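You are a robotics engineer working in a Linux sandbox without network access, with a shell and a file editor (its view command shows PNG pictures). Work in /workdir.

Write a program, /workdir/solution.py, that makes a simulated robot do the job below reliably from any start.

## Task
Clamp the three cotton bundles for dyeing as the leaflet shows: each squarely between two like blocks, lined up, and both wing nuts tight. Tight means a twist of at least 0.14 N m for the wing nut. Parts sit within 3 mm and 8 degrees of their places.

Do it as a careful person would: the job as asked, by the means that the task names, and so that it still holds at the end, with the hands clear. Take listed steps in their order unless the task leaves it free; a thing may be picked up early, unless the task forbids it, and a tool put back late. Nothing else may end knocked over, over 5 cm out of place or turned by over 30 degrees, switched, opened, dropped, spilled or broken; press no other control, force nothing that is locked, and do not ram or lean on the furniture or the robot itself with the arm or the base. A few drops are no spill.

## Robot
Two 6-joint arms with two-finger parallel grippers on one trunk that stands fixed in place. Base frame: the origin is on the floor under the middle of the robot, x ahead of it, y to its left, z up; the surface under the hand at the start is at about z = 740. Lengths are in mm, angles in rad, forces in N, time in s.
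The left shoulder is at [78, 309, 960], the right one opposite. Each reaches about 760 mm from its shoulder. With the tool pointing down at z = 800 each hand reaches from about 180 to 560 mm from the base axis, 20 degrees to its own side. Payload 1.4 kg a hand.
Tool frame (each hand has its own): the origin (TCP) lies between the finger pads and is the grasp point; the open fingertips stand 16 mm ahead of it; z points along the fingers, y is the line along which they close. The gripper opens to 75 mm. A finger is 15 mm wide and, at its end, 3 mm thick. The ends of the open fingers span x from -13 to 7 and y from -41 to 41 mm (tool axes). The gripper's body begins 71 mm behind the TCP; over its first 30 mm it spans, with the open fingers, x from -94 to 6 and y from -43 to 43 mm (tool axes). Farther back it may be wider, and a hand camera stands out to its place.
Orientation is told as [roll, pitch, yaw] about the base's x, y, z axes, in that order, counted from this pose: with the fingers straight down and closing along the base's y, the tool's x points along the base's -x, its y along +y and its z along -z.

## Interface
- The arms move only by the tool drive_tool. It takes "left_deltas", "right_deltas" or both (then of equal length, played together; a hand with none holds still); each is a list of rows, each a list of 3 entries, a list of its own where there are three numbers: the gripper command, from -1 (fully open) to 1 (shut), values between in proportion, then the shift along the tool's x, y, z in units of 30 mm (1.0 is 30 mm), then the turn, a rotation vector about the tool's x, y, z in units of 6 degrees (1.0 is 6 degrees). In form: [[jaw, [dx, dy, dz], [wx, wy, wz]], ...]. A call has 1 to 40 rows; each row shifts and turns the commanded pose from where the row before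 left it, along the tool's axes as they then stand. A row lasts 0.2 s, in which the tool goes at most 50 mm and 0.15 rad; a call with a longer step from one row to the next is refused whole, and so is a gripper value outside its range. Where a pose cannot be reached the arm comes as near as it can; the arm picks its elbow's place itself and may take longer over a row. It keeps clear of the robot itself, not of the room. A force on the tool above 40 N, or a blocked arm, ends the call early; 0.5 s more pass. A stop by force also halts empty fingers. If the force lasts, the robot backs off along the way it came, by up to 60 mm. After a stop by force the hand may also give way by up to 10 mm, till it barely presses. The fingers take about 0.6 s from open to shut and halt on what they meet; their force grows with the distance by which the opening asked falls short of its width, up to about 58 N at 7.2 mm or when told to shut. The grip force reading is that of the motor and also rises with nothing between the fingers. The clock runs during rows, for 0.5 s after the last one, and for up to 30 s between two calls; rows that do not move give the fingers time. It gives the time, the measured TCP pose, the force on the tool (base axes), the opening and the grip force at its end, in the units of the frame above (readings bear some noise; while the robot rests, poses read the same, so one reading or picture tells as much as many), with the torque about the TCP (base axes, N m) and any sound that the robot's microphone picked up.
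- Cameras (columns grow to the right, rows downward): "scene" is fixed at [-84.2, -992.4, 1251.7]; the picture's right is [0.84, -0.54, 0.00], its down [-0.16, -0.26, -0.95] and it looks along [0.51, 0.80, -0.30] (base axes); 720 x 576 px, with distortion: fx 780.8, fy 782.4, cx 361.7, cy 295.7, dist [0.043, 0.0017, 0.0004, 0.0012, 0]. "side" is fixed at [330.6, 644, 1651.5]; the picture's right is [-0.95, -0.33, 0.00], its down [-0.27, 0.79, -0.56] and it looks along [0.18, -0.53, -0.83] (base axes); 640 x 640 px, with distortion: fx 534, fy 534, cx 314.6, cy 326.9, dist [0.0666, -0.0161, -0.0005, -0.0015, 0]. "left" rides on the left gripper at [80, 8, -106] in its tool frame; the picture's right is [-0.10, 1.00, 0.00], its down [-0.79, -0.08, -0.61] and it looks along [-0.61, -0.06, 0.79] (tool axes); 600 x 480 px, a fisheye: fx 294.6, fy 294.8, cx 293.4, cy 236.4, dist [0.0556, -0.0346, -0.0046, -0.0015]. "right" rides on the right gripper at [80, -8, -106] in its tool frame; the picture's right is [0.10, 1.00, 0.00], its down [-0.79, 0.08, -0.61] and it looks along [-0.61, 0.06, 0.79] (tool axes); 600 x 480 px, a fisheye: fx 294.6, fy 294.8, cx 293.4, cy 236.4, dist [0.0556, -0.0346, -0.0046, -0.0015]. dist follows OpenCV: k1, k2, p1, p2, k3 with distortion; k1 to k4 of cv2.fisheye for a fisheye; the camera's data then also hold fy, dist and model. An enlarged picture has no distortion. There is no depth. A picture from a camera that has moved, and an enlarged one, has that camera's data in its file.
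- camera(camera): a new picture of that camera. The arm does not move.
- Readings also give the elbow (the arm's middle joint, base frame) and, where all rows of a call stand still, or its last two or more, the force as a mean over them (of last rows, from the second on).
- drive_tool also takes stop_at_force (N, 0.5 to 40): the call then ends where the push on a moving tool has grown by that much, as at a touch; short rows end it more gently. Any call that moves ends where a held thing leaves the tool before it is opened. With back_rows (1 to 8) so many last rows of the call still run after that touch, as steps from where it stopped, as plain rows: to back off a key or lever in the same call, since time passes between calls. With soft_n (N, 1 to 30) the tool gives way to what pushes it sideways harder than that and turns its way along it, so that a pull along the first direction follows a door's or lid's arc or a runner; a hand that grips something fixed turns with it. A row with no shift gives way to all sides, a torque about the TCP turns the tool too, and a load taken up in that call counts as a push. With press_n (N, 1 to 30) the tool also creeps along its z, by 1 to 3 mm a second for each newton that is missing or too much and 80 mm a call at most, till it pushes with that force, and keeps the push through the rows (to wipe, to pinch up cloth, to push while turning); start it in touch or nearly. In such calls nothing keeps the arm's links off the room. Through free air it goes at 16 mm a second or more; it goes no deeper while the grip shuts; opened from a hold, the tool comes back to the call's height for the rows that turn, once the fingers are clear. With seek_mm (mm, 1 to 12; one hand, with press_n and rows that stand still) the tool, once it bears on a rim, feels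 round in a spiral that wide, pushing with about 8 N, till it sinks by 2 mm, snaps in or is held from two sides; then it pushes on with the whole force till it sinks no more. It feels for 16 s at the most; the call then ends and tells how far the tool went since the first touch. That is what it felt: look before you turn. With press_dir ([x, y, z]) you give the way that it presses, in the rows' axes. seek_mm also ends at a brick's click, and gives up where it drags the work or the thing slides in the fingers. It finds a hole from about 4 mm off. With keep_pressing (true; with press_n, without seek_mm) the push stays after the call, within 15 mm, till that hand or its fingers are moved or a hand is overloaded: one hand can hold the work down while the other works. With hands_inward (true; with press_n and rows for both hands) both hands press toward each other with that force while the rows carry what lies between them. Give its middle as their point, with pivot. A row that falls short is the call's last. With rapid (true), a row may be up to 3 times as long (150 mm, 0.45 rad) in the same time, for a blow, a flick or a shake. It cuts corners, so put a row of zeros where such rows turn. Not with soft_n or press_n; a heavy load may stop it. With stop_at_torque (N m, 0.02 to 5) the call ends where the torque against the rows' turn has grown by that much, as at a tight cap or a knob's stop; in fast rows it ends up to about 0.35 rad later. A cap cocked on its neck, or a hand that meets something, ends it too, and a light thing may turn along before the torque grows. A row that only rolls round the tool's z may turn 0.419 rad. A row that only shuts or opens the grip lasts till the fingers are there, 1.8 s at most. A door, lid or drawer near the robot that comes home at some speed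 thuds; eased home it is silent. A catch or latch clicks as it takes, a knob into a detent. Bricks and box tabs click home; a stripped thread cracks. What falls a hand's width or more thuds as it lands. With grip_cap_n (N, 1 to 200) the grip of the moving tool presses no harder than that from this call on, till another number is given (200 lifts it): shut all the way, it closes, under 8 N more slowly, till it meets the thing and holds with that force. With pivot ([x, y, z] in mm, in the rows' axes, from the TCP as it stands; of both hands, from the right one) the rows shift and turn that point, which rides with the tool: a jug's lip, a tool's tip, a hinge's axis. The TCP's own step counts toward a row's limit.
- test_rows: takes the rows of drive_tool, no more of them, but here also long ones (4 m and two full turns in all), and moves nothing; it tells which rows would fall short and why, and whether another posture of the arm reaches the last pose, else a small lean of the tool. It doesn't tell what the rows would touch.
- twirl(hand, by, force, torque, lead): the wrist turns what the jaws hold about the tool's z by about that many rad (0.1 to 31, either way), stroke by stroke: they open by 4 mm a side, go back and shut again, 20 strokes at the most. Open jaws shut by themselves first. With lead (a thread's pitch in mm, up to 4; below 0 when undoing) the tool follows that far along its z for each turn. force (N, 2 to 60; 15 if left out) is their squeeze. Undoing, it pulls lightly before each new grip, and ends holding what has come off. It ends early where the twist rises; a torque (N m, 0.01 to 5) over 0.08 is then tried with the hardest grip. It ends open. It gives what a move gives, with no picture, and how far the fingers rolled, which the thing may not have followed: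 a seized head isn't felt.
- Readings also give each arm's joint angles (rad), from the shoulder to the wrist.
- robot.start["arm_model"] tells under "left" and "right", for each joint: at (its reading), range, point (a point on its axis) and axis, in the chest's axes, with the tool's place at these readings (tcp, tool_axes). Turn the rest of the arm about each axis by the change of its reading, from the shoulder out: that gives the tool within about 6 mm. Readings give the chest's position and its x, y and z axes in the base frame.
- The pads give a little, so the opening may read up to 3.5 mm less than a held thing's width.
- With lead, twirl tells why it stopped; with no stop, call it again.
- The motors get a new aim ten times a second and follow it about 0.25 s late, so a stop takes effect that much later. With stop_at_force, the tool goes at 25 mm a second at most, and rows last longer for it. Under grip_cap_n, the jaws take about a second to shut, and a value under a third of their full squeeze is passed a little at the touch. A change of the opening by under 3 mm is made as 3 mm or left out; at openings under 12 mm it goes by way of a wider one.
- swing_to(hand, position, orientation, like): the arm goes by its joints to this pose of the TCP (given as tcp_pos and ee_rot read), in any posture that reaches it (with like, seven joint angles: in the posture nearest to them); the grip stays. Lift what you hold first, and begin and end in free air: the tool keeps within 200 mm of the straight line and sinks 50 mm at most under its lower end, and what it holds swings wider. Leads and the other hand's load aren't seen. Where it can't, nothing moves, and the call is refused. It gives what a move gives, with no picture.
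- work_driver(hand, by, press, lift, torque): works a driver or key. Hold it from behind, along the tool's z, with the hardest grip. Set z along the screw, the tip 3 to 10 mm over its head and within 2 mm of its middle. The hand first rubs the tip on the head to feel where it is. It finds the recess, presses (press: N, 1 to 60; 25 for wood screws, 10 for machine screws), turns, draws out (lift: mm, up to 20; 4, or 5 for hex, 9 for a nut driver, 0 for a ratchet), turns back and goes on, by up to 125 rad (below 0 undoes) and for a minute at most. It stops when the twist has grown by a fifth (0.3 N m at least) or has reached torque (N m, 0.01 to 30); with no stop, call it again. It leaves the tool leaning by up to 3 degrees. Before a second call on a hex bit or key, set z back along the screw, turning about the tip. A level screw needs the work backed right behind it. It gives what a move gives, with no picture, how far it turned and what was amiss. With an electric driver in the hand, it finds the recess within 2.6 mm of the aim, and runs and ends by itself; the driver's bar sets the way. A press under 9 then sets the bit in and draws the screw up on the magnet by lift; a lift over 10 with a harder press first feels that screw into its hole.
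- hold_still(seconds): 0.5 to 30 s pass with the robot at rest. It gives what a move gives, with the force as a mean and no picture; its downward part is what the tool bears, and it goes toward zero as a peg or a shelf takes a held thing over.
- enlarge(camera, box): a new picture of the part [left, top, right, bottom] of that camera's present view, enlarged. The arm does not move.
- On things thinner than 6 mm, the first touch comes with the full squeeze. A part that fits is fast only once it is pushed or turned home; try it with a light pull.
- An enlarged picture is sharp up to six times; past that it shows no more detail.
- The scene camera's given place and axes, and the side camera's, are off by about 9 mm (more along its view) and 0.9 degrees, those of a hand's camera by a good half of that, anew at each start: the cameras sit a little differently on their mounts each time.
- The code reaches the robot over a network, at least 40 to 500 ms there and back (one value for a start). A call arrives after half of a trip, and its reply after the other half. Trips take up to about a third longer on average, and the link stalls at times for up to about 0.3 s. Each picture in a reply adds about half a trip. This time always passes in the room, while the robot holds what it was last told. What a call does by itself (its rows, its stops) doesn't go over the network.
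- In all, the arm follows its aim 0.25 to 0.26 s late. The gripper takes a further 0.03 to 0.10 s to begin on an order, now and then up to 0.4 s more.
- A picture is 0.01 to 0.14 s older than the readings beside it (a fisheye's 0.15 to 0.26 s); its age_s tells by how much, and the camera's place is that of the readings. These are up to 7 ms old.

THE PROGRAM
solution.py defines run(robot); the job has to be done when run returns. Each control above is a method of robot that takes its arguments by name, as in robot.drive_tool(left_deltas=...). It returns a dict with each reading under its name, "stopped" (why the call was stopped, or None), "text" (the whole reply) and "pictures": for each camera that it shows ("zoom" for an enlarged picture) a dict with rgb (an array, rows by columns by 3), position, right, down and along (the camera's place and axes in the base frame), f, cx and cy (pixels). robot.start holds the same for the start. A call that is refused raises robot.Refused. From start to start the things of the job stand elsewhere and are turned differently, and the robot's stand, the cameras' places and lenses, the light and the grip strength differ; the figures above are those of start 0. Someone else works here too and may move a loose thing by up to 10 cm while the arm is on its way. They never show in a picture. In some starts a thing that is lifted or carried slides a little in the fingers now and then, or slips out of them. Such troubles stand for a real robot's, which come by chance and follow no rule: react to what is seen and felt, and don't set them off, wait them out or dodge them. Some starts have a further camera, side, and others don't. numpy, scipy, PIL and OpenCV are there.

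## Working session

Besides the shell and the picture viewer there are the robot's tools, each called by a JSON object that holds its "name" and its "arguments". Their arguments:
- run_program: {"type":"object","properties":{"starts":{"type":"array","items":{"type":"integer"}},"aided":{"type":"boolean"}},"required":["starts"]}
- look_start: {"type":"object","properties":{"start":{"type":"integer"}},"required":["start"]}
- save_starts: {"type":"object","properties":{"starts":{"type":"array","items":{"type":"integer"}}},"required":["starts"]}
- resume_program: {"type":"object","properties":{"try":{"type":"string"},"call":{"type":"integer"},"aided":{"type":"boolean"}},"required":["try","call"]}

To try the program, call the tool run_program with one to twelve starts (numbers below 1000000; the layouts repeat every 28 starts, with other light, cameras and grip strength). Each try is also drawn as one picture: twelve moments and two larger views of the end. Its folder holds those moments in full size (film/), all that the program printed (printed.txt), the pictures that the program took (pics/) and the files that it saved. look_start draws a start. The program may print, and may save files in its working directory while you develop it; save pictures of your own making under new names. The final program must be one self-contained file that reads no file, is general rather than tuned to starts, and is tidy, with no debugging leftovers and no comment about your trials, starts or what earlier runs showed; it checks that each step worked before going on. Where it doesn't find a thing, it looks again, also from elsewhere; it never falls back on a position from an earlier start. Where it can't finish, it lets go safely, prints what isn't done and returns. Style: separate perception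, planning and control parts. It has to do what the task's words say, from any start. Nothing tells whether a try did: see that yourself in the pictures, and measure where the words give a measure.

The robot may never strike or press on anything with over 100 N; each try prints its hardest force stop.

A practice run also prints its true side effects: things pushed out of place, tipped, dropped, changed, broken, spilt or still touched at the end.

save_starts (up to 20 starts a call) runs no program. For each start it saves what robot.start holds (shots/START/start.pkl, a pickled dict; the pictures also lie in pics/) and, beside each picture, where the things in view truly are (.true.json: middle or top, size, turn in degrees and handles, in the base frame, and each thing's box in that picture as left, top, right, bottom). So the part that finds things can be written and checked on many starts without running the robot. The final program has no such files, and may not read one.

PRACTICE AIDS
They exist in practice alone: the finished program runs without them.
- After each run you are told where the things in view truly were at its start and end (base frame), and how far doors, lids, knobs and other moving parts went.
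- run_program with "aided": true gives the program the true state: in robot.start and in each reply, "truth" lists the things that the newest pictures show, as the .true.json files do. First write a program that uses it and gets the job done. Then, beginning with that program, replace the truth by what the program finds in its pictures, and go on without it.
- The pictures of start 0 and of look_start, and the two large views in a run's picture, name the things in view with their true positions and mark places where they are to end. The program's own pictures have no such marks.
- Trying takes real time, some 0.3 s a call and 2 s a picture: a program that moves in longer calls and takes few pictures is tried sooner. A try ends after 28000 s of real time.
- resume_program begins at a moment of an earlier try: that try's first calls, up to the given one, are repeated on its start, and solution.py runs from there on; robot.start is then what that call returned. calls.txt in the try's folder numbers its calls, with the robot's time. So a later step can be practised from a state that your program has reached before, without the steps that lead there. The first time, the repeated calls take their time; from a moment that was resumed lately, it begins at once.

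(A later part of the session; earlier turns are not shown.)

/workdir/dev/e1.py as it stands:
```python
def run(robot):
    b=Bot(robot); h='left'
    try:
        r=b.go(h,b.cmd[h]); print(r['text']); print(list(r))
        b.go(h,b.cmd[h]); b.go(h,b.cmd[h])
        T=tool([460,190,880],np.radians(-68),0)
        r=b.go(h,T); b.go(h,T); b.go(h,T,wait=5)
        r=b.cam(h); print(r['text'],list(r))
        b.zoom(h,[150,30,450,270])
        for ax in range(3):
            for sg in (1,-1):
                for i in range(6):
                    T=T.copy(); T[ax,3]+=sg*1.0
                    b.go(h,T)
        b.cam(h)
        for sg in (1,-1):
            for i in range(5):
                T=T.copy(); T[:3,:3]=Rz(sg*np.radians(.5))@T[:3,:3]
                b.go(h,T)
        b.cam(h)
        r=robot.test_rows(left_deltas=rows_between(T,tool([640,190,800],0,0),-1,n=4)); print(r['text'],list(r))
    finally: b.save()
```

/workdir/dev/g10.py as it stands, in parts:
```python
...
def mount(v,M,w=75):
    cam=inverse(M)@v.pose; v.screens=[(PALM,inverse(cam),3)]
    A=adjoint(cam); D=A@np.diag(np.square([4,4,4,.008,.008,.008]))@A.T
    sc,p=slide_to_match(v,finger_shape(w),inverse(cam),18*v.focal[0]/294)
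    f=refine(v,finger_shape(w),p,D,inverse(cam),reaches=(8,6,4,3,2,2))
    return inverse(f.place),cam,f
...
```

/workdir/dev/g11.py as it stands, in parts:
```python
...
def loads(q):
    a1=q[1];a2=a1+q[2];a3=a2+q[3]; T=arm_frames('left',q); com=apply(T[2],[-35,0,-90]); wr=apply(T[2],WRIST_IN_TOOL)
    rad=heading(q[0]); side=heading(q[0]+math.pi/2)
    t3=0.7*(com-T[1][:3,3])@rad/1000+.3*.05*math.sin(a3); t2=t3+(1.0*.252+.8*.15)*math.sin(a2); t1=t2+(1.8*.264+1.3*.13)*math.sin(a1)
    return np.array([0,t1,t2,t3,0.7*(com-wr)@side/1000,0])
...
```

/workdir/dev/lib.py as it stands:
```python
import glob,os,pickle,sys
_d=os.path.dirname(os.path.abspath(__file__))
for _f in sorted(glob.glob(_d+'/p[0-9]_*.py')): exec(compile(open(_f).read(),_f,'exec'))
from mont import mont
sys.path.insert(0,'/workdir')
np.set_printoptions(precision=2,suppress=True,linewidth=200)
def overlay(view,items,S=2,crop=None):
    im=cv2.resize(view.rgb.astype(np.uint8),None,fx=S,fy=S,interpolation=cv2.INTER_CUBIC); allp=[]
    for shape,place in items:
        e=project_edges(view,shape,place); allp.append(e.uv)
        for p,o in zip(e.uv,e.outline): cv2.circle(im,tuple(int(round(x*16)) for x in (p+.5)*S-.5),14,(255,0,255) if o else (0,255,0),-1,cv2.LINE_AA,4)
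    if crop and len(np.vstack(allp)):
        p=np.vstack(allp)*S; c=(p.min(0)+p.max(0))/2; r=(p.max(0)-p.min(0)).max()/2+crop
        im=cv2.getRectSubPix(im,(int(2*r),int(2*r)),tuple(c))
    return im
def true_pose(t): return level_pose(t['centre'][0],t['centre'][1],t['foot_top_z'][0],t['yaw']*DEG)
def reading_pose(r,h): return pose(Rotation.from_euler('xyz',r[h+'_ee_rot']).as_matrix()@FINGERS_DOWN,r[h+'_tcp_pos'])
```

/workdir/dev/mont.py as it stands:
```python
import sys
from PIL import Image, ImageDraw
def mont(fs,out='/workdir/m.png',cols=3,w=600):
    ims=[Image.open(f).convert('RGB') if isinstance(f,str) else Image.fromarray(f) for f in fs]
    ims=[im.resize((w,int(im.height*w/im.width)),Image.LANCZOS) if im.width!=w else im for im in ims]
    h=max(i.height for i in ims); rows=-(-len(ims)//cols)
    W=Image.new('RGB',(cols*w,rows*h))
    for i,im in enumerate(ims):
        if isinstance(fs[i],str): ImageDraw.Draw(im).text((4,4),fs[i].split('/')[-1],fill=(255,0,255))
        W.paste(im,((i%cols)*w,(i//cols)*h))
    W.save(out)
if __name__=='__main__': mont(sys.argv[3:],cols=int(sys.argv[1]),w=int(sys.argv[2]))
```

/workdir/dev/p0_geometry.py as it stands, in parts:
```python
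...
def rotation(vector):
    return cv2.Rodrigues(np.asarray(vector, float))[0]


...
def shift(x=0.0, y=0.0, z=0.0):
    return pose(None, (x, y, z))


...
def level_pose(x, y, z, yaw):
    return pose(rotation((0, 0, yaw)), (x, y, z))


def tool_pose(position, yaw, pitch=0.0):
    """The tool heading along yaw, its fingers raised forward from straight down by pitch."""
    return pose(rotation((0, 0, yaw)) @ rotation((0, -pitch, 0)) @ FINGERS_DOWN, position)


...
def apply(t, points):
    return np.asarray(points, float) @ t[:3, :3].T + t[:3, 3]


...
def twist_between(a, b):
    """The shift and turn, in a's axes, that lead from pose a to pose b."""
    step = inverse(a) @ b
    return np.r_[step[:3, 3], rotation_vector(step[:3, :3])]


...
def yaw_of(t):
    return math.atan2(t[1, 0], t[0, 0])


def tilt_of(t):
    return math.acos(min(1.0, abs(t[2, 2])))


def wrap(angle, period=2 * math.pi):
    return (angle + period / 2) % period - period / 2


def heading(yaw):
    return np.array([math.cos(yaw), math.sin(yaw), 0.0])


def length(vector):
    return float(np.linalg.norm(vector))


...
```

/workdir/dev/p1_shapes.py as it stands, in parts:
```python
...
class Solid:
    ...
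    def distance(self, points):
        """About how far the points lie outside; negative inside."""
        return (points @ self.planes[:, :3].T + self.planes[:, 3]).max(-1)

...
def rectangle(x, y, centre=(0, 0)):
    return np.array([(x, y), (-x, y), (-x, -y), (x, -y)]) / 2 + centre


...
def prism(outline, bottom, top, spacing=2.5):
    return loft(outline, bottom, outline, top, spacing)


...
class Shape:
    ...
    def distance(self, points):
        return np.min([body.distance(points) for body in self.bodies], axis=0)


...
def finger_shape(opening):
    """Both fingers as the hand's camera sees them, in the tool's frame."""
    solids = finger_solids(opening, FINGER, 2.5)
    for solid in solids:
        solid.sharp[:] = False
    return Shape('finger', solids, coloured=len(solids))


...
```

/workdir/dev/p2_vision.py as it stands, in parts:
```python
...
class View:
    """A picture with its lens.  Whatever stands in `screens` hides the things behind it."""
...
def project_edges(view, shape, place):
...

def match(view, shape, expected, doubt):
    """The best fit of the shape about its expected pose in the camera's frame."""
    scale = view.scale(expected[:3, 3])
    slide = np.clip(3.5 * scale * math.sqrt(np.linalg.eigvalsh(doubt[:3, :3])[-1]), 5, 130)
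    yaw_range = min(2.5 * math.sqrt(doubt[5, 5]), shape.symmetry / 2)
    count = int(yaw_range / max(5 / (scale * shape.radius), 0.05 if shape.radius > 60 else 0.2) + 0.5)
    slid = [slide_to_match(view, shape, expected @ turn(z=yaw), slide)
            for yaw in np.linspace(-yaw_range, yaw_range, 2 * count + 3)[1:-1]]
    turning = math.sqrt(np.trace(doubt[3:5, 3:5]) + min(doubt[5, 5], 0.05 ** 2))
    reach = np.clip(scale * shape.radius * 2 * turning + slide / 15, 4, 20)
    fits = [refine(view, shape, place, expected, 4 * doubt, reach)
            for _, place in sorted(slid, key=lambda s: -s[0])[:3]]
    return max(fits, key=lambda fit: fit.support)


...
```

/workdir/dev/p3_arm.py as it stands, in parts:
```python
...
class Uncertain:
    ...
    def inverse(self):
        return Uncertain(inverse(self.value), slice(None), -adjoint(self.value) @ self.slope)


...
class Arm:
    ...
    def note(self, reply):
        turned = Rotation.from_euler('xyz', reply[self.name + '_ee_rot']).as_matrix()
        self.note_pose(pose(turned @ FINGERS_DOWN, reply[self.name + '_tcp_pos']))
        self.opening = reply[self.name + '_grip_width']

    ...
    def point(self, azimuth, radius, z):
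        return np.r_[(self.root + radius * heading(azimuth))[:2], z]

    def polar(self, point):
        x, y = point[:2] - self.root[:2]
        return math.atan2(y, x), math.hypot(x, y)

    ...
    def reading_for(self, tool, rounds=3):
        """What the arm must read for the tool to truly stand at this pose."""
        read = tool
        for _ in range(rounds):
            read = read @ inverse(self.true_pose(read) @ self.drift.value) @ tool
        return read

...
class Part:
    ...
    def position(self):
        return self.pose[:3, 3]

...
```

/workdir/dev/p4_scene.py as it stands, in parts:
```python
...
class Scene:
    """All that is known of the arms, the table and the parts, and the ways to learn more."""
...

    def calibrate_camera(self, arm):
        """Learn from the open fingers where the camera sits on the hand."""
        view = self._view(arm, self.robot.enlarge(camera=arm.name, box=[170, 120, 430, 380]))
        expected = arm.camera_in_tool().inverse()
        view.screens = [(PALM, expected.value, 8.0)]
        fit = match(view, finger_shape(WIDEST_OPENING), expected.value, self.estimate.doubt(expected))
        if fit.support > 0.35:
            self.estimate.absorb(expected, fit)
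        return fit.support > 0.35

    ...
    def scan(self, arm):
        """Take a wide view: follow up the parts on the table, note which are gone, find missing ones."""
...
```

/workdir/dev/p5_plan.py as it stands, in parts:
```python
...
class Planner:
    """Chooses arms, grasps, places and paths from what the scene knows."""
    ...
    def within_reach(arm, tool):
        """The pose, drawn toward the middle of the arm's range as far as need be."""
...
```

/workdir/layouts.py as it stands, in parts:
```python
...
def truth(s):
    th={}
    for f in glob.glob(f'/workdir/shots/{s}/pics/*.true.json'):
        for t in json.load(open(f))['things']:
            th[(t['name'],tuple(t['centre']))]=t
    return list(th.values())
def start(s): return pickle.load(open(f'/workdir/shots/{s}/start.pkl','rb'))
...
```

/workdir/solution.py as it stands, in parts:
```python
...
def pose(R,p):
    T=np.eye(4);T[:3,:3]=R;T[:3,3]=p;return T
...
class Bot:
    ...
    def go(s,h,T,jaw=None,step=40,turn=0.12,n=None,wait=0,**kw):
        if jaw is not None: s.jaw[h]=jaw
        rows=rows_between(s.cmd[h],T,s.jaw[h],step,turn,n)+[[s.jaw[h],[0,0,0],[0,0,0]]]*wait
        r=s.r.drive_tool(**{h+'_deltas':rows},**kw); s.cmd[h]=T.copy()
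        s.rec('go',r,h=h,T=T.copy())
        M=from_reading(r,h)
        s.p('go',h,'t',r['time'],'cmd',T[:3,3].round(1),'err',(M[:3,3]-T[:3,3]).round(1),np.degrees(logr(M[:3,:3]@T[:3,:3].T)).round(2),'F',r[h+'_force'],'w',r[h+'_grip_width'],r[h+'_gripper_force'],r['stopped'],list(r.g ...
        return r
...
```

View /workdir/start0/pics/000_scene.png

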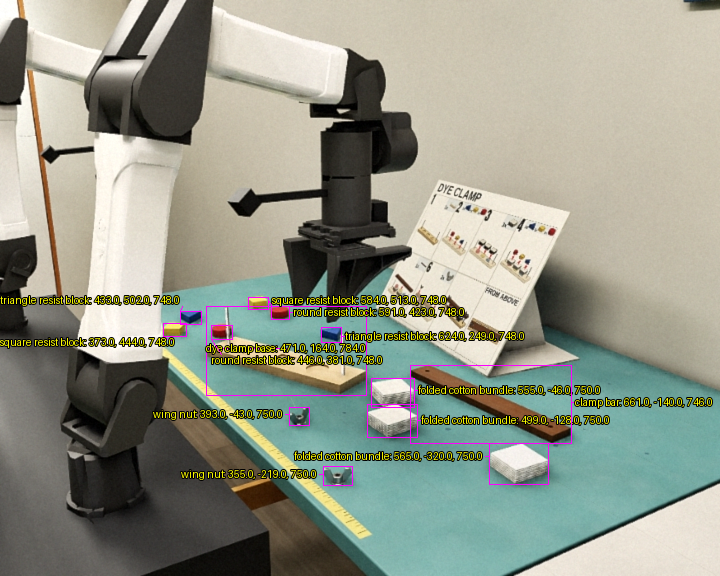

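View /workdir/m.png

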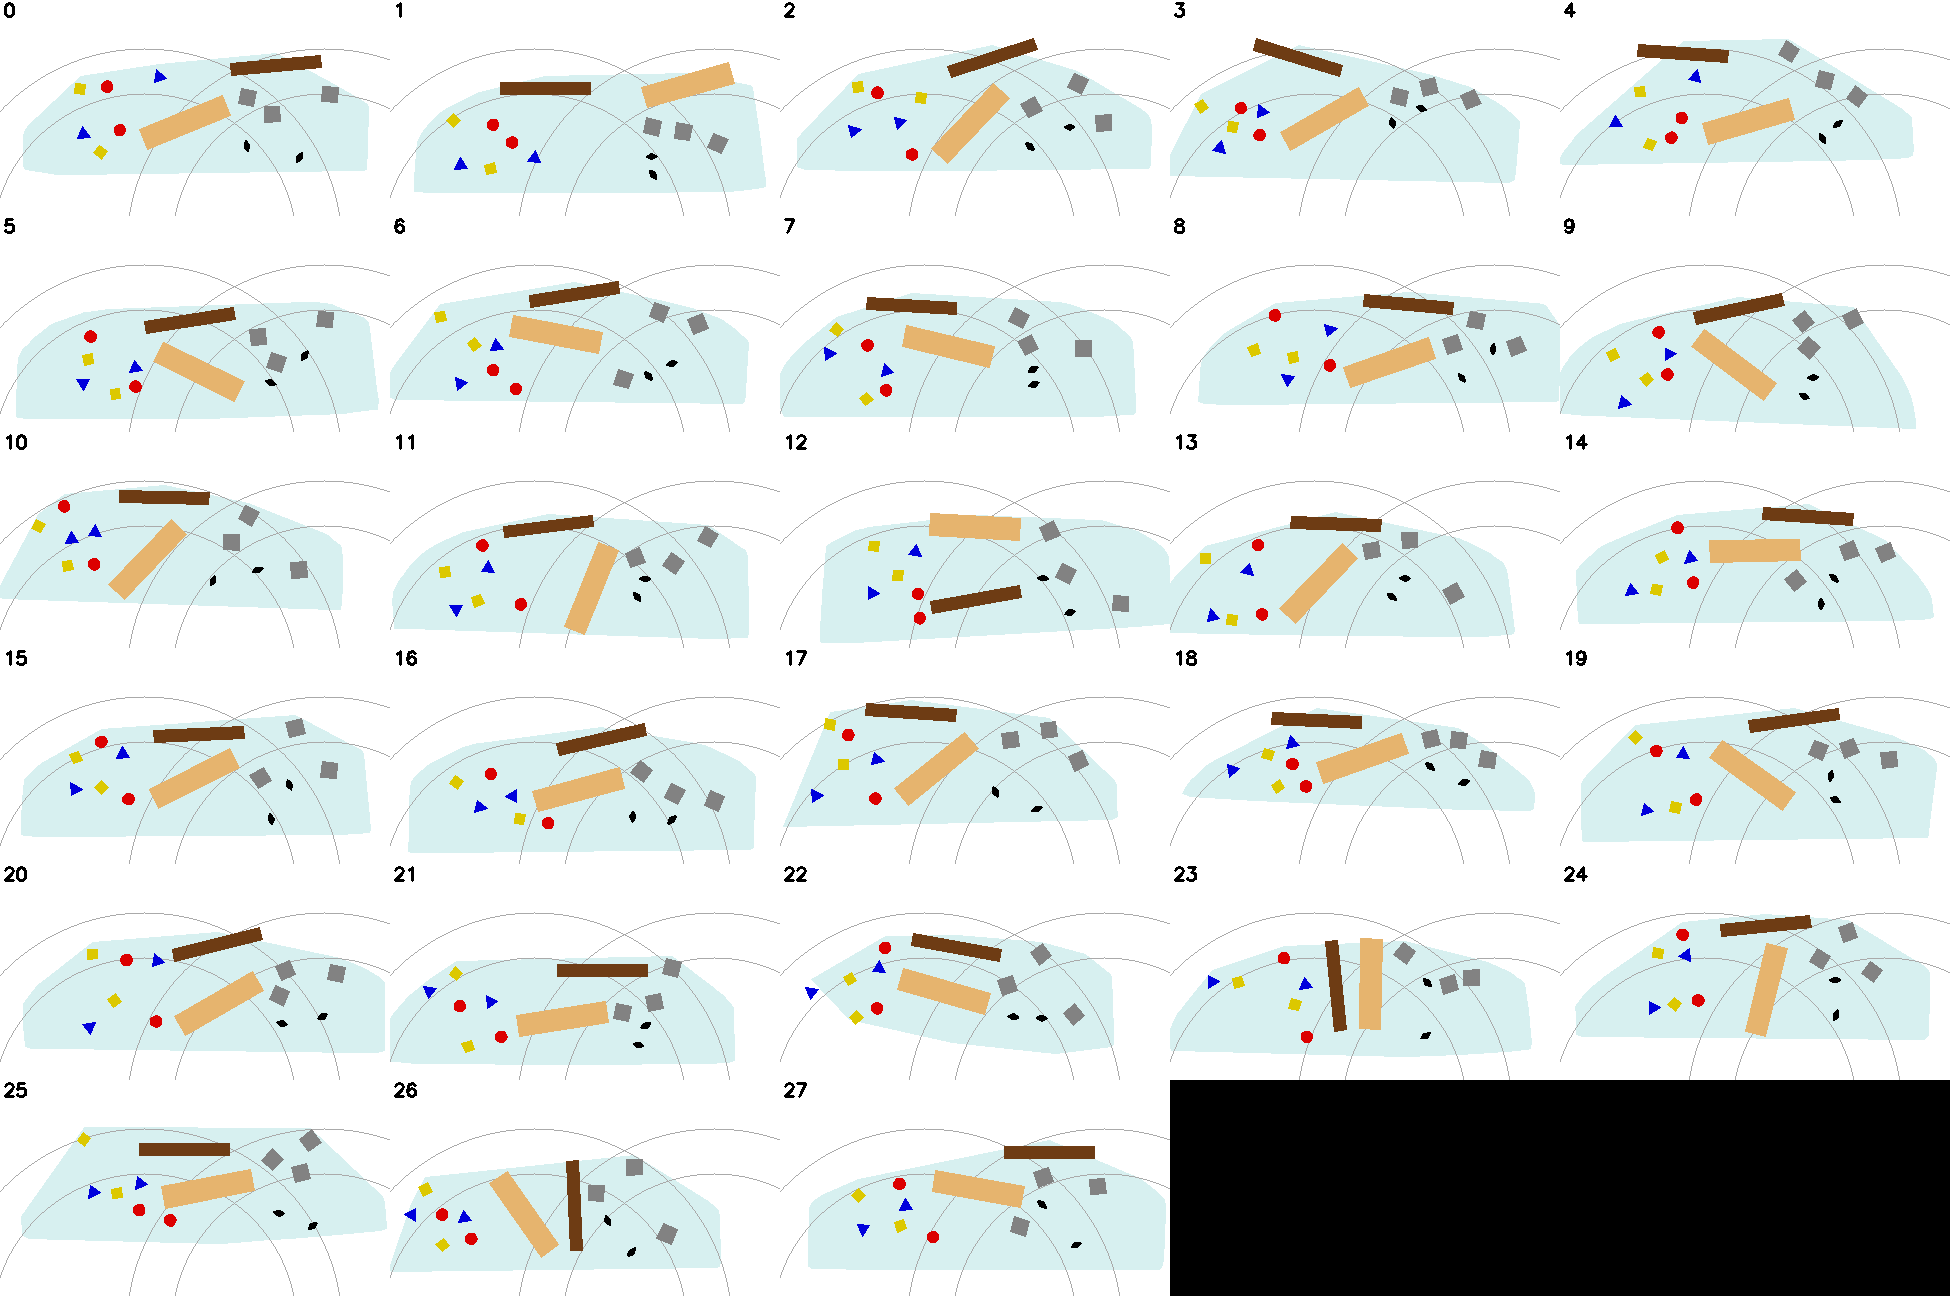

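```bash
cd /workdir/dev; export OMP_NUM_THREADS=1 OPENBLAS_NUM_THREADS=1; cat > t_leaf.py <<'E'
from lib import *
from layouts import truth,start
print([t for t in truth(0) if 'leaflet' in t['name']])
print(set(t['name'] for s in range(28) for t in truth(s)))
for s in range(28):
    T=truth(s); lf=[t for t in T if 'leaflet' in t['name']]
    if not lf: print(s,'no leaflet'); continue
    lf=lf[0]; L=prism(rectangle(*lf['size'][:2]),-50,50); P=inverse(true_pose(lf)); out=[]
    for t in T:
        if t is lf: continue
        c=apply(P@true_pose(t),prism(rectangle(*t['size'][:2]),0,5).points); d=L.distance(c).min()
        if d<70: out.append((t['name'].split()[-1],int(d)))
    print(s,np.round(lf['centre']),lf['size'],lf['yaw'],out)
E
python t_leaf.py; ls ../runs/008_start22/pics | head -30
```

```text
[]
{'dye clamp base', 'folded cotton bundle', 'square resist block', 'clamp bar', 'wing nut', 'round resist block', 'triangle resist block'}
0 no leaflet
1 no leaflet
2 no leaflet
3 no leaflet
4 no leaflet
5 no leaflet
6 no leaflet
7 no leaflet
8 no leaflet
9 no leaflet
10 no leaflet
11 no leaflet
12 no leaflet
13 no leaflet
14 no leaflet
15 no leaflet
16 no leaflet
17 no leaflet
18 no leaflet
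19 no leaflet
20 no leaflet
21 no leaflet
22 no leaflet
23 no leaflet
24 no leaflet
25 no leaflet
26 no leaflet
27 no leaflet
000_left.json
000_left.png
000_right.json
000_right.png
000_scene.json
000_scene.png
000_side.json
000_side.png
003_left.json
003_left.png
004_zoom.json
004_zoom.png
005_left.json
005_left.png
006_zoom.json
006_zoom.png
010_left.json
010_left.png
011_zoom.json
011_zoom.png
012_left.json
012_left.png
013_zoom.json
013_zoom.png
016_left.json
016_left.png
017_zoom.json
017_zoom.png
018_left.json
018_left.png
```

View /workdir/shots/0/pics/000_right.png

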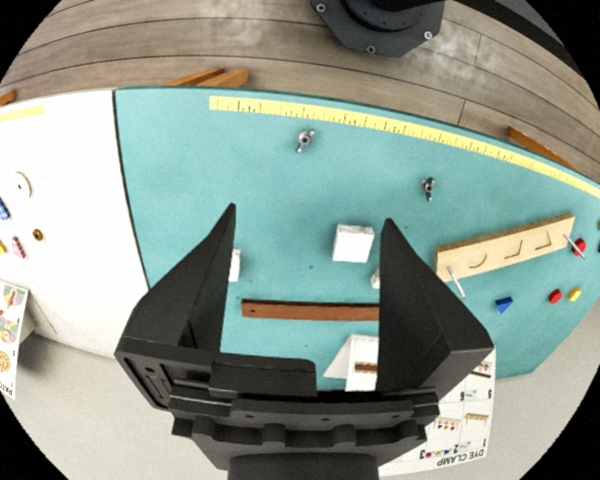

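```bash
cd /workdir/dev; cat > p6_control.py <<'E'


# ======================================================================================
# Control
# ======================================================================================

FAST, SLOW, CREEP = 36.0, 12.0, 4.0      # millimetres in a row
ROW_TURN = 0.13
MOST_ROWS = 40


class Trouble(Exception):
    """A step went wrong, and has to be planned anew."""


def rows_between(start, end, jaw, speed):
    """The rows of a straight move between two readings."""
    twist = twist_between(start, end)
    count = max(1, math.ceil(max(length(twist[:3]) / speed, length(twist[3:]) / ROW_TURN)))
    return [[jaw, (rotation(-twist[3:] * k / count) @ twist[:3] / count / 30).tolist(),
             (twist[3:] / count / (6 * DEG)).tolist()] for k in range(count)]


class Hand:
    """Moves an arm's tool to true poses, and works its gripper."""

    def __init__(self, robot, planner, arm):
        self.robot, self.planner, self.arm = robot, planner, arm
        self.jaw = -1.0
        self.reply = robot.start

    def _still(self, count):
        return [[self.jaw, [0, 0, 0], [0, 0, 0]]] * count

    def _send(self, rows, **options):
        """Play the rows; tells whether they ran to their end."""
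        for first in range(0, len(rows), MOST_ROWS):
            self.reply = self.robot.drive_tool(**{self.arm.name + '_deltas': rows[first:first + MOST_ROWS]}, **options)
            self.arm.note(self.reply)
            if self.reply['stopped']:
                return False
        return True

    def drive(self, *legs, speed=FAST, rest=2, **options):
        """Go along each leg, a list of poses, with a pause between one leg and the next."""
        rows, at = [], self.arm.read
        for leg in legs:
            for tool in leg:
                read = self.arm.reading_for(tool)
                rows += rows_between(at, read, self.jaw, speed)
                at = read
            rows += self._still(1)
        if not self._send(rows + self._still(rest - 1), **options):
            raise Trouble(self.reply['stopped'])

    def _run_up(self, goal):
        """A pose from which the joints come to the goal always the same way, which takes up their play."""
        sideways = heading(self.arm.polar(goal[:3, 3])[0] + math.pi / 2)
        return pose(rotation((0, 0, 1 * DEG)) @ goal[:3, :3], goal[:3, 3] + 4 * sideways + (0, 0, 6))

    def travel(self, goal):
        """Go to a pose in free air, over the top of whatever stands between."""
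        goal = self.planner.within_reach(self.arm, goal)
        run_up = self._run_up(goal)
        step = twist_between(self.arm.pose, goal)
        near = length((goal - self.arm.pose)[:2, 3]) < 12 and length(step[3:]) < 0.2
        route = [] if near else self.planner.route(self.arm, run_up)
        self.drive(*[leg for leg in (route[:1], route[1:], [run_up], [goal]) if leg])

    def rise(self, height, speed=SLOW):
        self.drive([self.planner.within_reach(self.arm, shift(z=height) @ self.arm.pose)], speed=speed)

    def set_opening(self, opening):
        """The fingers go to this opening during the next move."""
        self.jaw = 1 - 2 * opening / WIDEST_OPENING

    def open(self, opening):
        self.set_opening(opening)
        self._send(self._still(3))

    def close(self, force):
        """Shut the fingers with this force; gives the width of what they hold."""
        self.jaw = 1.0
        self._send(self._still(6), grip_cap_n=force)
        return self.arm.opening

    def park(self):
        azimuth = 25 * DEG * self.arm.side
        self.travel(tool_pose(self.arm.point(azimuth, 270, 960), azimuth, PITCHES[0]))
E
cat > p7_job.py <<'E'


# ======================================================================================
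# The job
# ======================================================================================

# Poses for looking over the table: azimuth to the arm's own side, radius, height, pitch.
LOOKOUTS = [(-25, 330, 950, 15), (-25, 470, 920, 25), (20, 470, 920, 25), (25, 310, 950, 15)]


class Job:
    def __init__(self, robot):
        self.scene = Scene(robot)
        self.planner = Planner(self.scene)
        self.hands = {arm: Hand(robot, self.planner, arm) for arm in self.scene.arms}

    def survey(self):
        for arm, hand in self.hands.items():
            self.scene.calibrate_camera(arm)
            self.scene.scan(arm)
            for azimuth, radius, z, pitch in LOOKOUTS:
                azimuth *= DEG * arm.side
                hand.travel(tool_pose(arm.point(azimuth, radius, z), azimuth, pitch * DEG))
                self.scene.scan(arm)

    def run(self):
        self.survey()


def run(robot):
    Job(robot).run()
E
cat > tail.py <<'E'


# ---------------------------------------------------------------- development only
import pickle as _pickle, time as _time, traceback as _tb
np.set_printoptions(precision=1, suppress=True, linewidth=200)
_LOG = open('log.txt', 'w'); _FITS = []; _ST = dict(call=0, truth=None, t=0)
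def log(*a): print('[%d %.0fs]' % (_ST['call'], _ST['t']), *a, file=_LOG, flush=True)
def _fmt(t): return '(%.1f %.1f %.1f|%.1f %.1f %.1f)' % (*t[:3], *(t[3:] / DEG))
def _abs(p): return '(%.1f %.1f %.1f yaw %.1f tilt %.1f)' % (*p[:3, 3], yaw_of(p) / DEG, tilt_of(p) / DEG)
class _Proxy:
    def __init__(s, robot): s._r = robot; s.start = robot.start; s.Refused = robot.Refused
    def __getattr__(s, name):
        def call(**k):
            _ST['call'] += 1
            try: r = getattr(s._r, name)(**k)
            except Exception as e: log('REFUSED', name, e); raise
            if r.get('truth'): _ST['truth'] = r['truth']
            if 'time' in r: _ST['t'] = r['time']
            if name not in ('camera', 'enlarge'):
                h = 'left' if 'left_deltas' in k or k.get('hand') == 'left' else 'right'
                o = {a: b for a, b in k.items() if 'deltas' not in a}
                log(name, h, len(k.get(h + '_deltas', [])), o or '', r.get(h + '_tcp_pos'), 'F', r.get(h + '_mean force') or r.get(h + '_force'), 'T', r.get(h + '_wrist_torque'), 'w', r.get(h + '_grip_width'), r.get(h + '_gripper_force'), r['stopped'] or '',
                    *[l for l in r['text'].split('\n') if ':' not in l[:26] or 'sound' in l.lower() or 'heard' in l.lower()][:3])
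            return r
        return call
def _true(part):
    T = _ST['truth']
    if not T: return None
    if isinstance(T, dict): T = T['things']
    c = [t for t in T if part.shape.name in t['name'].split()]
    if not c: return None
    t = min(c, key=lambda t: length(np.array(t['centre'][:2]) - part.position[:2]))
    z = t['foot_top_z'][0] if not t.get('tilt') or part.shape is BASE else t['centre'][2] - part.shape.height / 2
    return level_pose(*t['centre'][:2], z, t['yaw'] * DEG), t.get('tilt', 0)
def _err(job, part):
    t = _true(part)
    if t is None: return ''
    d = part.position - t[0][:3, 3]; out = 'err %s %.1f' % (d, wrap(yaw_of(part.pose) - yaw_of(t[0]), part.shape.symmetry) / DEG)
    b = _true(job.base)
    if b is not None and part is not job.base and part.holder is not None:
        a = inverse(job.base.pose) @ part.pose; c = inverse(b[0]) @ t[0]
        out = 'onbase est %s true %s %s' % (_abs(a), _abs(c), t[1])
    return out
_match = match
def match(view, shape, expected, doubt):
    fit = _match(view, shape, expected, doubt)
    nm = lambda s: s.name if s.name != 'finger' else round(np.abs(s.corners[:, 1]).min() * 2)
    _FITS.append(dict(call=getattr(view, 'call', 0), shape=nm(shape), expected=expected, doubt=doubt, screens=[(nm(s), p, m) for s, p, m in view.screens], place=fit.place, support=fit.support, shown=fit.shown))
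    return fit
def _wrap(cls, name, after):
    f = getattr(cls, name)
    def g(self, *a, **k):
        r = f(self, *a, **k); after(self, r, *a); return r
    setattr(cls, name, g)
_wrap(Scene, '_view', lambda s, v, *a: setattr(v, 'call', _ST['call']))
def _m(tag):
    def after(s, ok, view, part, *a):
        f = _FITS[-1]
        log(' ', tag, '#%d' % (len(_FITS) - 1), part.shape.name, s.parts.index(part), 'OK' if ok else 'FAIL', 'sup %.2f shown %.2f d %.0f' % (f['support'], f['shown'], length(f['place'][:3, 3])), _fmt(twist_between(f['expected'], f['place'])), _err(s, part) if ok else '')
    return after
_wrap(Scene, 'measure', _m('measure')); _wrap(Scene, '_adopt', _m('adopt'))
_wrap(Scene, 'calibrate_camera', lambda s, ok, arm: log('calibrate', ok, '%.2f' % _FITS[-1]['support'], _fmt(twist_between(np.eye(4), arm.mount.value))))
def _state(job):
    s = job.scene; H = [None, s.base] + s.arms
    return dict(cov=s.estimate.covariance.copy(), values=[u.value for u in s.estimate.unknowns], parts=[(H.index(p.holder), p.found) for p in s.parts], table=s.table_outline,
                arms=[(a.read, a.lens, a.opening, job.hands[a].jaw) for a in s.arms], slots=[s.parts.index(x.part) if x.part else None for x in getattr(job, 'slots', [])],
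                lenses={a.name: {k: v for k, v in job.scene.robot.start['pictures'][a.name].items() if k != 'rgb'} for a in s.arms}, call=_ST['call'])
def _restore(job, st):
    s = job.scene; H = [None, s.base] + s.arms
    s.estimate.covariance[:] = st['cov']; s.table_outline = st['table']
    for u, v in zip(s.estimate.unknowns, st['values']): u.value = v
    for p, (h, f) in zip(s.parts, st['parts']): p.holder, p.found = H[h], f
    for a, (r, l, o, j) in zip(s.arms, st['arms']): a.read, a.lens, a.opening, job.hands[a].jaw = r, l, o, j
    for x, i in zip(getattr(job, 'slots', []), st['slots']): x.part = None if i is None else s.parts[i]
def checkpoint(job, tag):
    _pickle.dump(_state(job), open('state_%04d.pkl' % _ST['call'], 'wb')); log('CHECKPOINT', tag)
def report(job):
    for a in job.scene.arms: log(a.name, 'errors', a.errors.value[:12] / DEG, a.errors.value[12:])
    for i, p in enumerate(job.scene.parts): log(i, p.shape.name, _abs(p.pose) if p.found else 'MISSING')
def _trace(name):
    if not hasattr(Job, name): return
    f = getattr(Job, name)
    def g(self, *a, **k):
        d = lambda x: '%s%d' % (x.shape.name, self.scene.parts.index(x)) if isinstance(x, Part) else getattr(x, 'label', None) or (x.arm.name if hasattr(x, 'arm') else '')
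        if name in CHECKPOINTS: checkpoint(self, name + ' ' + ' '.join(map(d, a)))
        else: log('>', name, *map(d, a))
        try: return f(self, *a, **k)
        except Trouble as e: log('TROUBLE in', name, e); raise
    setattr(Job, name, g)
CHECKPOINTS = ['fill', 'position_base', 'screw_down', 'tighten', 'rake']
for _n in CHECKPOINTS + ['survey', 'take', 'set_down', 'search', 'relay', 'slide_base', 'insert', 'start_nut', 'fit_bar']: _trace(_n)
RESUME = None; MAIN = None
def run(robot):
    px = _Proxy(robot); t0 = _time.process_time()
    if RESUME:
        st = _pickle.loads(__import__('base64').b64decode(RESUME)); _ST['call'] = st['call']
        px.start = dict(robot.start, pictures={k: dict(v, rgb=np.zeros((480, 600, 3))) for k, v in st['lenses'].items()})
    job = Job(px)
    if RESUME: _restore(job, st)
    try: MAIN(job) if MAIN else job.run()
    except Exception: log(_tb.format_exc()); print(_tb.format_exc()[-600:])
    report(job); checkpoint(job, 'end'); _pickle.dump(_FITS, open('fits.pkl', 'wb'))
    print('calls', _ST['call'], 'sim', _ST['t'], 'cpu %.0f' % (_time.process_time() - t0), 'missing', [p.shape.name for p in job.scene.parts if not p.found])
E
cat > build.py <<'E'
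"""build.py [final] [main=FILE] [resume=STATE.pkl]"""
import glob,sys,base64,os
d=os.path.dirname(os.path.abspath(__file__)); a=dict((x.split('=')+[1])[:2] for x in sys.argv[1:])
s=''.join(open(f).read() for f in sorted(glob.glob(d+'/p[0-9]_*.py')))
import re
s=re.sub(r'\n{4,}','\n\n\n',s)
if 'final' not in a:
    s+=open(d+'/tail.py').read()
    if 'resume' in a: s+='RESUME = %r\n'%base64.b64encode(open(a['resume'],'rb').read()).decode()
    if 'main' in a: s+=open(a['main']).read()+'\nMAIN = main\n'
compile(s,'solution.py','exec'); open(d+'/../solution.py','w').write(s); print(len(s.split('\n')),'lines')
E
cat > fitview.py <<'E'
"""fitview.py RUNFOLDER fit numbers... [refit] -> m.png (magenta/green: fit; yellow: expected)"""
from lib import *
import json
from PIL import Image
SH={s.name:s for s in BLOCKS+[BUNDLE,BAR,BASE,NUT,PALM]}
sh=lambda n: SH[n] if isinstance(n,str) else finger_shape(n)
def picture(run,call):
    f=glob.glob(f'{run}/pics/{call:03d}_*.png')[0]; j=json.load(open(f[:-3]+'json')); j['rgb']=np.array(Image.open(f).convert('RGB')); return j
def load(run,f):
    v=View(picture(run,f['call'])); v.screens=[(sh(n),p,m) for n,p,m in f['screens']]; return v
def folder(x): return x if '/' in x else glob.glob(f'/workdir/runs/{x}*')[0]
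if __name__=='__main__':
    run=folder(sys.argv[1]); F=pickle.load(open(run+'/fits.pkl','rb')); ims=[]; A=sys.argv[2:]
    for i in [int(x) for x in A if x.isdigit()]:
        f=F[i]; v=load(run,f); s=sh(f['shape']); place,sup=f['place'],f['support']
        if 'refit' in A: fit=match(v,s,f['expected'],f['doubt']); place,sup=fit.place,fit.support
        e=project_edges(v,s,place); ext=np.ptp(e.uv,axis=0).max() if len(e.uv) else 600; S=int(np.clip(450/ext,1,8))
        im=overlay(v,[(s,place)] if 'bare' not in A else [],S=S,crop=None if 'full' in A or 'bare' in A else 60); im=cv2.resize(im,(600,int(600*im.shape[0]/im.shape[1])))
        cv2.putText(im,'#%d c%d %s %.2f'%(i,f['call'],f['shape'],sup),(4,22),0,.7,(255,0,0),2); ims.append(im)
    mont(ims,cols=min(3,len(ims)),w=600 if len(ims)<7 else 480)
E
cat mont.py; cat ../runs/008_start22/pics/004_zoom.json | head -40; head -5 ../runs/008_start22/calls.txt; python build.py
```

```text
import sys
from PIL import Image, ImageDraw
def mont(fs,out='/workdir/m.png',cols=3,w=600):
    ims=[Image.open(f).convert('RGB') if isinstance(f,str) else Image.fromarray(f) for f in fs]
    ims=[im.resize((w,int(im.height*w/im.width)),Image.LANCZOS) if im.width!=w else im for im in ims]
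    h=max(i.height for i in ims); rows=-(-len(ims)//cols)
    W=Image.new('RGB',(cols*w,rows*h))
    for i,im in enumerate(ims):
        if isinstance(fs[i],str): ImageDraw.Draw(im).text((4,4),fs[i].split('/')[-1],fill=(255,0,255))
        W.paste(im,((i%cols)*w,(i//cols)*h))
    W.save(out)
if __name__=='__main__': mont(sys.argv[3:],cols=int(sys.argv[1]),w=int(sys.argv[2]))
{"position": [311.5, 175.9, 913.0], "right": [0.5366, 0.842, 0.0556], "down": [0.2315, -0.2103, 0.9499], "along": [0.8115, -0.4968, -0.3077], "f": 594.0, "cx": 328.2, "cy": 624.8, "age_s": 0.215}1 2.0 s drive_tool
2 3.2 s drive_tool
3 3.3 s camera
4 3.5 s enlarge
5 3.6 s camera
1399 lines
```

{"name": "run_program", "arguments": {"starts": [12,26,0], "aided": true}}

```text
start 12: the program ran to its end; ended at 59 s after 22 calls; force stops 0; side effects: none; picture: runs/009_start12/film.png
truly, at the start (base frame, mm): dye clamp base middle [563.0, 129.0, 784.0], turned 87.0 degrees; round resist block middle [259.0, 314.0, 748.0], turned -4.0 degrees; round resist block middle [340.0, 320.0, 748.0], turned -132.0 degrees; folded cotton bundle middle [549.0, -119.0, 750.0], turned 25.0 degrees; square resist block middle [402.0, 387.0, 748.0], turned -92.0 degrees; square resist block middle [499.0, 467.0, 748.0], turned -94.0 degrees; folded cotton bundle middle [406.0, -173.0, 750.0], turned -115.0 degrees; triangle resist block middle [343.0, 473.0, 748.0], turned -63.0 degrees; triangle resist block middle [480.0, 328.0, 748.0], turned -100.0 degrees; folded cotton bundle middle [308.0, -356.0, 750.0], turned 87.0 degrees; clamp bar middle [321.0, 126.0, 746.0], turned 100.0 degrees; wing nut middle [393.0, -96.0, 750.0], turned -96.0 degrees; wing nut middle [278.0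, -186.0, 750.0], turned -69.0 degrees
truly, at the end (base frame, mm): dye clamp base middle [563.0, 129.0, 784.0], turned 87.0 degrees; round resist block middle [259.0, 314.0, 748.0], turned -4.0 degrees; round resist block middle [340.0, 320.0, 748.0], turned -132.0 degrees; folded cotton bundle middle [549.0, -119.0, 750.0], turned 25.0 degrees; square resist block middle [402.0, 387.0, 748.0], turned -92.0 degrees; square resist block middle [499.0, 467.0, 748.0], turned -94.0 degrees; folded cotton bundle middle [406.0, -173.0, 750.0], turned -115.0 degrees; triangle resist block middle [343.0, 473.0, 748.0], turned -63.0 degrees; triangle resist block middle [480.0, 328.0, 748.0], turned -100.0 degrees; folded cotton bundle middle [308.0, -356.0, 750.0], turned 87.0 degrees; clamp bar middle [321.0, 126.0, 746.0], turned 100.0 degrees; wing nut middle [393.0, -96.0, 750.0], turned -96.0 degrees; wing nut middle [278.0, -186.0, 750.0], turned -69.0 degrees; centre medallion middle [355.0, -765.0, 744.0], turned -90.0 degrees
calls 22 sim 58.7 cpu 24 missing ['bundle']

start 26: the program ran to its end; ended at 45 s after 22 calls; force stops 0; side effects: none; picture: runs/009_start26/film.png
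truly, at the start (base frame, mm): dye clamp base middle [433.0, 333.0, 784.0], turned -145.0 degrees; round resist block middle [350.0, 509.0, 748.0], turned -52.0 degrees; round resist block middle [431.0, 606.0, 748.0], turned -3.0 degrees; folded cotton bundle middle [502.0, 93.0, 750.0], turned -92.0 degrees; square resist block middle [330.0, 604.0, 748.0], turned -48.0 degrees; square resist block middle [515.0, 662.0, 748.0], turned -60.0 degrees; folded cotton bundle middle [589.0, -35.0, 750.0], turned -89.0 degrees; triangle resist block middle [430.0, 708.0, 748.0], turned -1.0 degrees; triangle resist block middle [420.0, 532.0, 748.0], turned -81.0 degrees; folded cotton bundle middle [367.0, -144.0, 750.0], turned 157.0 degrees; clamp bar middle [461.0, 165.0, 746.0], turned 3.0 degrees; wing nut middle [411.0, 54.0, 750.0], turned -156.0 degrees; wing nut middle [306.0, -26.0, 750.0], turned -43.0 degrees
truly, at the end (base frame, mm): dye clamp base middle [433.0, 333.0, 784.0], turned -145.0 degrees; round resist block middle [350.0, 509.0, 748.0], turned -52.0 degrees; round resist block middle [431.0, 606.0, 748.0], turned -3.0 degrees; folded cotton bundle middle [502.0, 93.0, 750.0], turned -92.0 degrees; square resist block middle [330.0, 604.0, 748.0], turned -48.0 degrees; square resist block middle [515.0, 662.0, 748.0], turned -60.0 degrees; folded cotton bundle middle [589.0, -35.0, 750.0], turned -89.0 degrees; triangle resist block middle [430.0, 708.0, 748.0], turned -1.0 degrees; triangle resist block middle [420.0, 532.0, 748.0], turned -81.0 degrees; folded cotton bundle middle [367.0, -144.0, 750.0], turned 157.0 degrees; clamp bar middle [461.0, 165.0, 746.0], turned 3.0 degrees; wing nut middle [411.0, 54.0, 750.0], turned -156.0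 degrees; wing nut middle [306.0, -26.0, 750.0], turned -43.0 degrees; centre medallion middle [405.0, -565.0, 744.0], turned -90.0 degrees; red fabric petal middle [351.0, -665.0, 746.0], turned -88.0 degrees; blue fabric petal middle [456.0, -666.0, 746.0], turned -79.0 degrees
calls 22 sim 44.6 cpu 24 missing []

start 0: the program ran to its end; ended at 60 s after 22 calls; force stops 0; side effects: none; picture: runs/009_start0/film.png
truly, at the start (base frame, mm): dye clamp base middle [471.0, 164.0, 784.0], turned 112.0 degrees; round resist block middle [446.0, 381.0, 748.0], turned -107.0 degrees; round resist block middle [591.0, 423.0, 748.0], turned -81.0 degrees; folded cotton bundle middle [555.0, -46.0, 750.0], turned -11.0 degrees; square resist block middle [373.0, 444.0, 748.0], turned -38.0 degrees; square resist block middle [584.0, 513.0, 748.0], turned -95.0 degrees; folded cotton bundle middle [499.0, -128.0, 750.0], turned -88.0 degrees; triangle resist block middle [433.0, 502.0, 748.0], turned -84.0 degrees; triangle resist block middle [624.0, 249.0, 748.0], turned -71.0 degrees; folded cotton bundle middle [565.0, -320.0, 750.0], turned -94.0 degrees; clamp bar middle [661.0, -140.0, 746.0], turned 95.0 degrees; wing nut middle [393.0, -43.0, 750.0], turned 12.0 degrees; wing nut middle [355.0, -219.0, 750.0], turned -27.0 degrees
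truly, at the end (base frame, mm): dye clamp base middle [471.0, 164.0, 784.0], turned 112.0 degrees; round resist block middle [446.0, 381.0, 748.0], turned -107.0 degrees; round resist block middle [591.0, 423.0, 748.0], turned -81.0 degrees; folded cotton bundle middle [555.0, -46.0, 750.0], turned -11.0 degrees; square resist block middle [373.0, 444.0, 748.0], turned -38.0 degrees; square resist block middle [584.0, 513.0, 748.0], turned -95.0 degrees; folded cotton bundle middle [499.0, -128.0, 750.0], turned -88.0 degrees; triangle resist block middle [433.0, 502.0, 748.0], turned -84.0 degrees; triangle resist block middle [624.0, 249.0, 748.0], turned -71.0 degrees; folded cotton bundle middle [565.0, -320.0, 750.0], turned -94.0 degrees; clamp bar middle [661.0, -140.0, 746.0], turned 95.0 degrees; wing nut middle [393.0, -43.0, 750.0], turned 12.0 degrees; wing nut middle [355.0, -219.0, 750.0], turned -27.0 degrees; centre medallion middle [455.0, -715.0, 744.0], turned -90.0 degrees; red fabric petal middle [401.0, -815.0, 746.0], turned -88.0 degrees; blue fabric petal middle [506.0, -816.0, 746.0], turned -79.0 degrees
calls 22 sim 59.5 cpu 25 missing ['bar']
```

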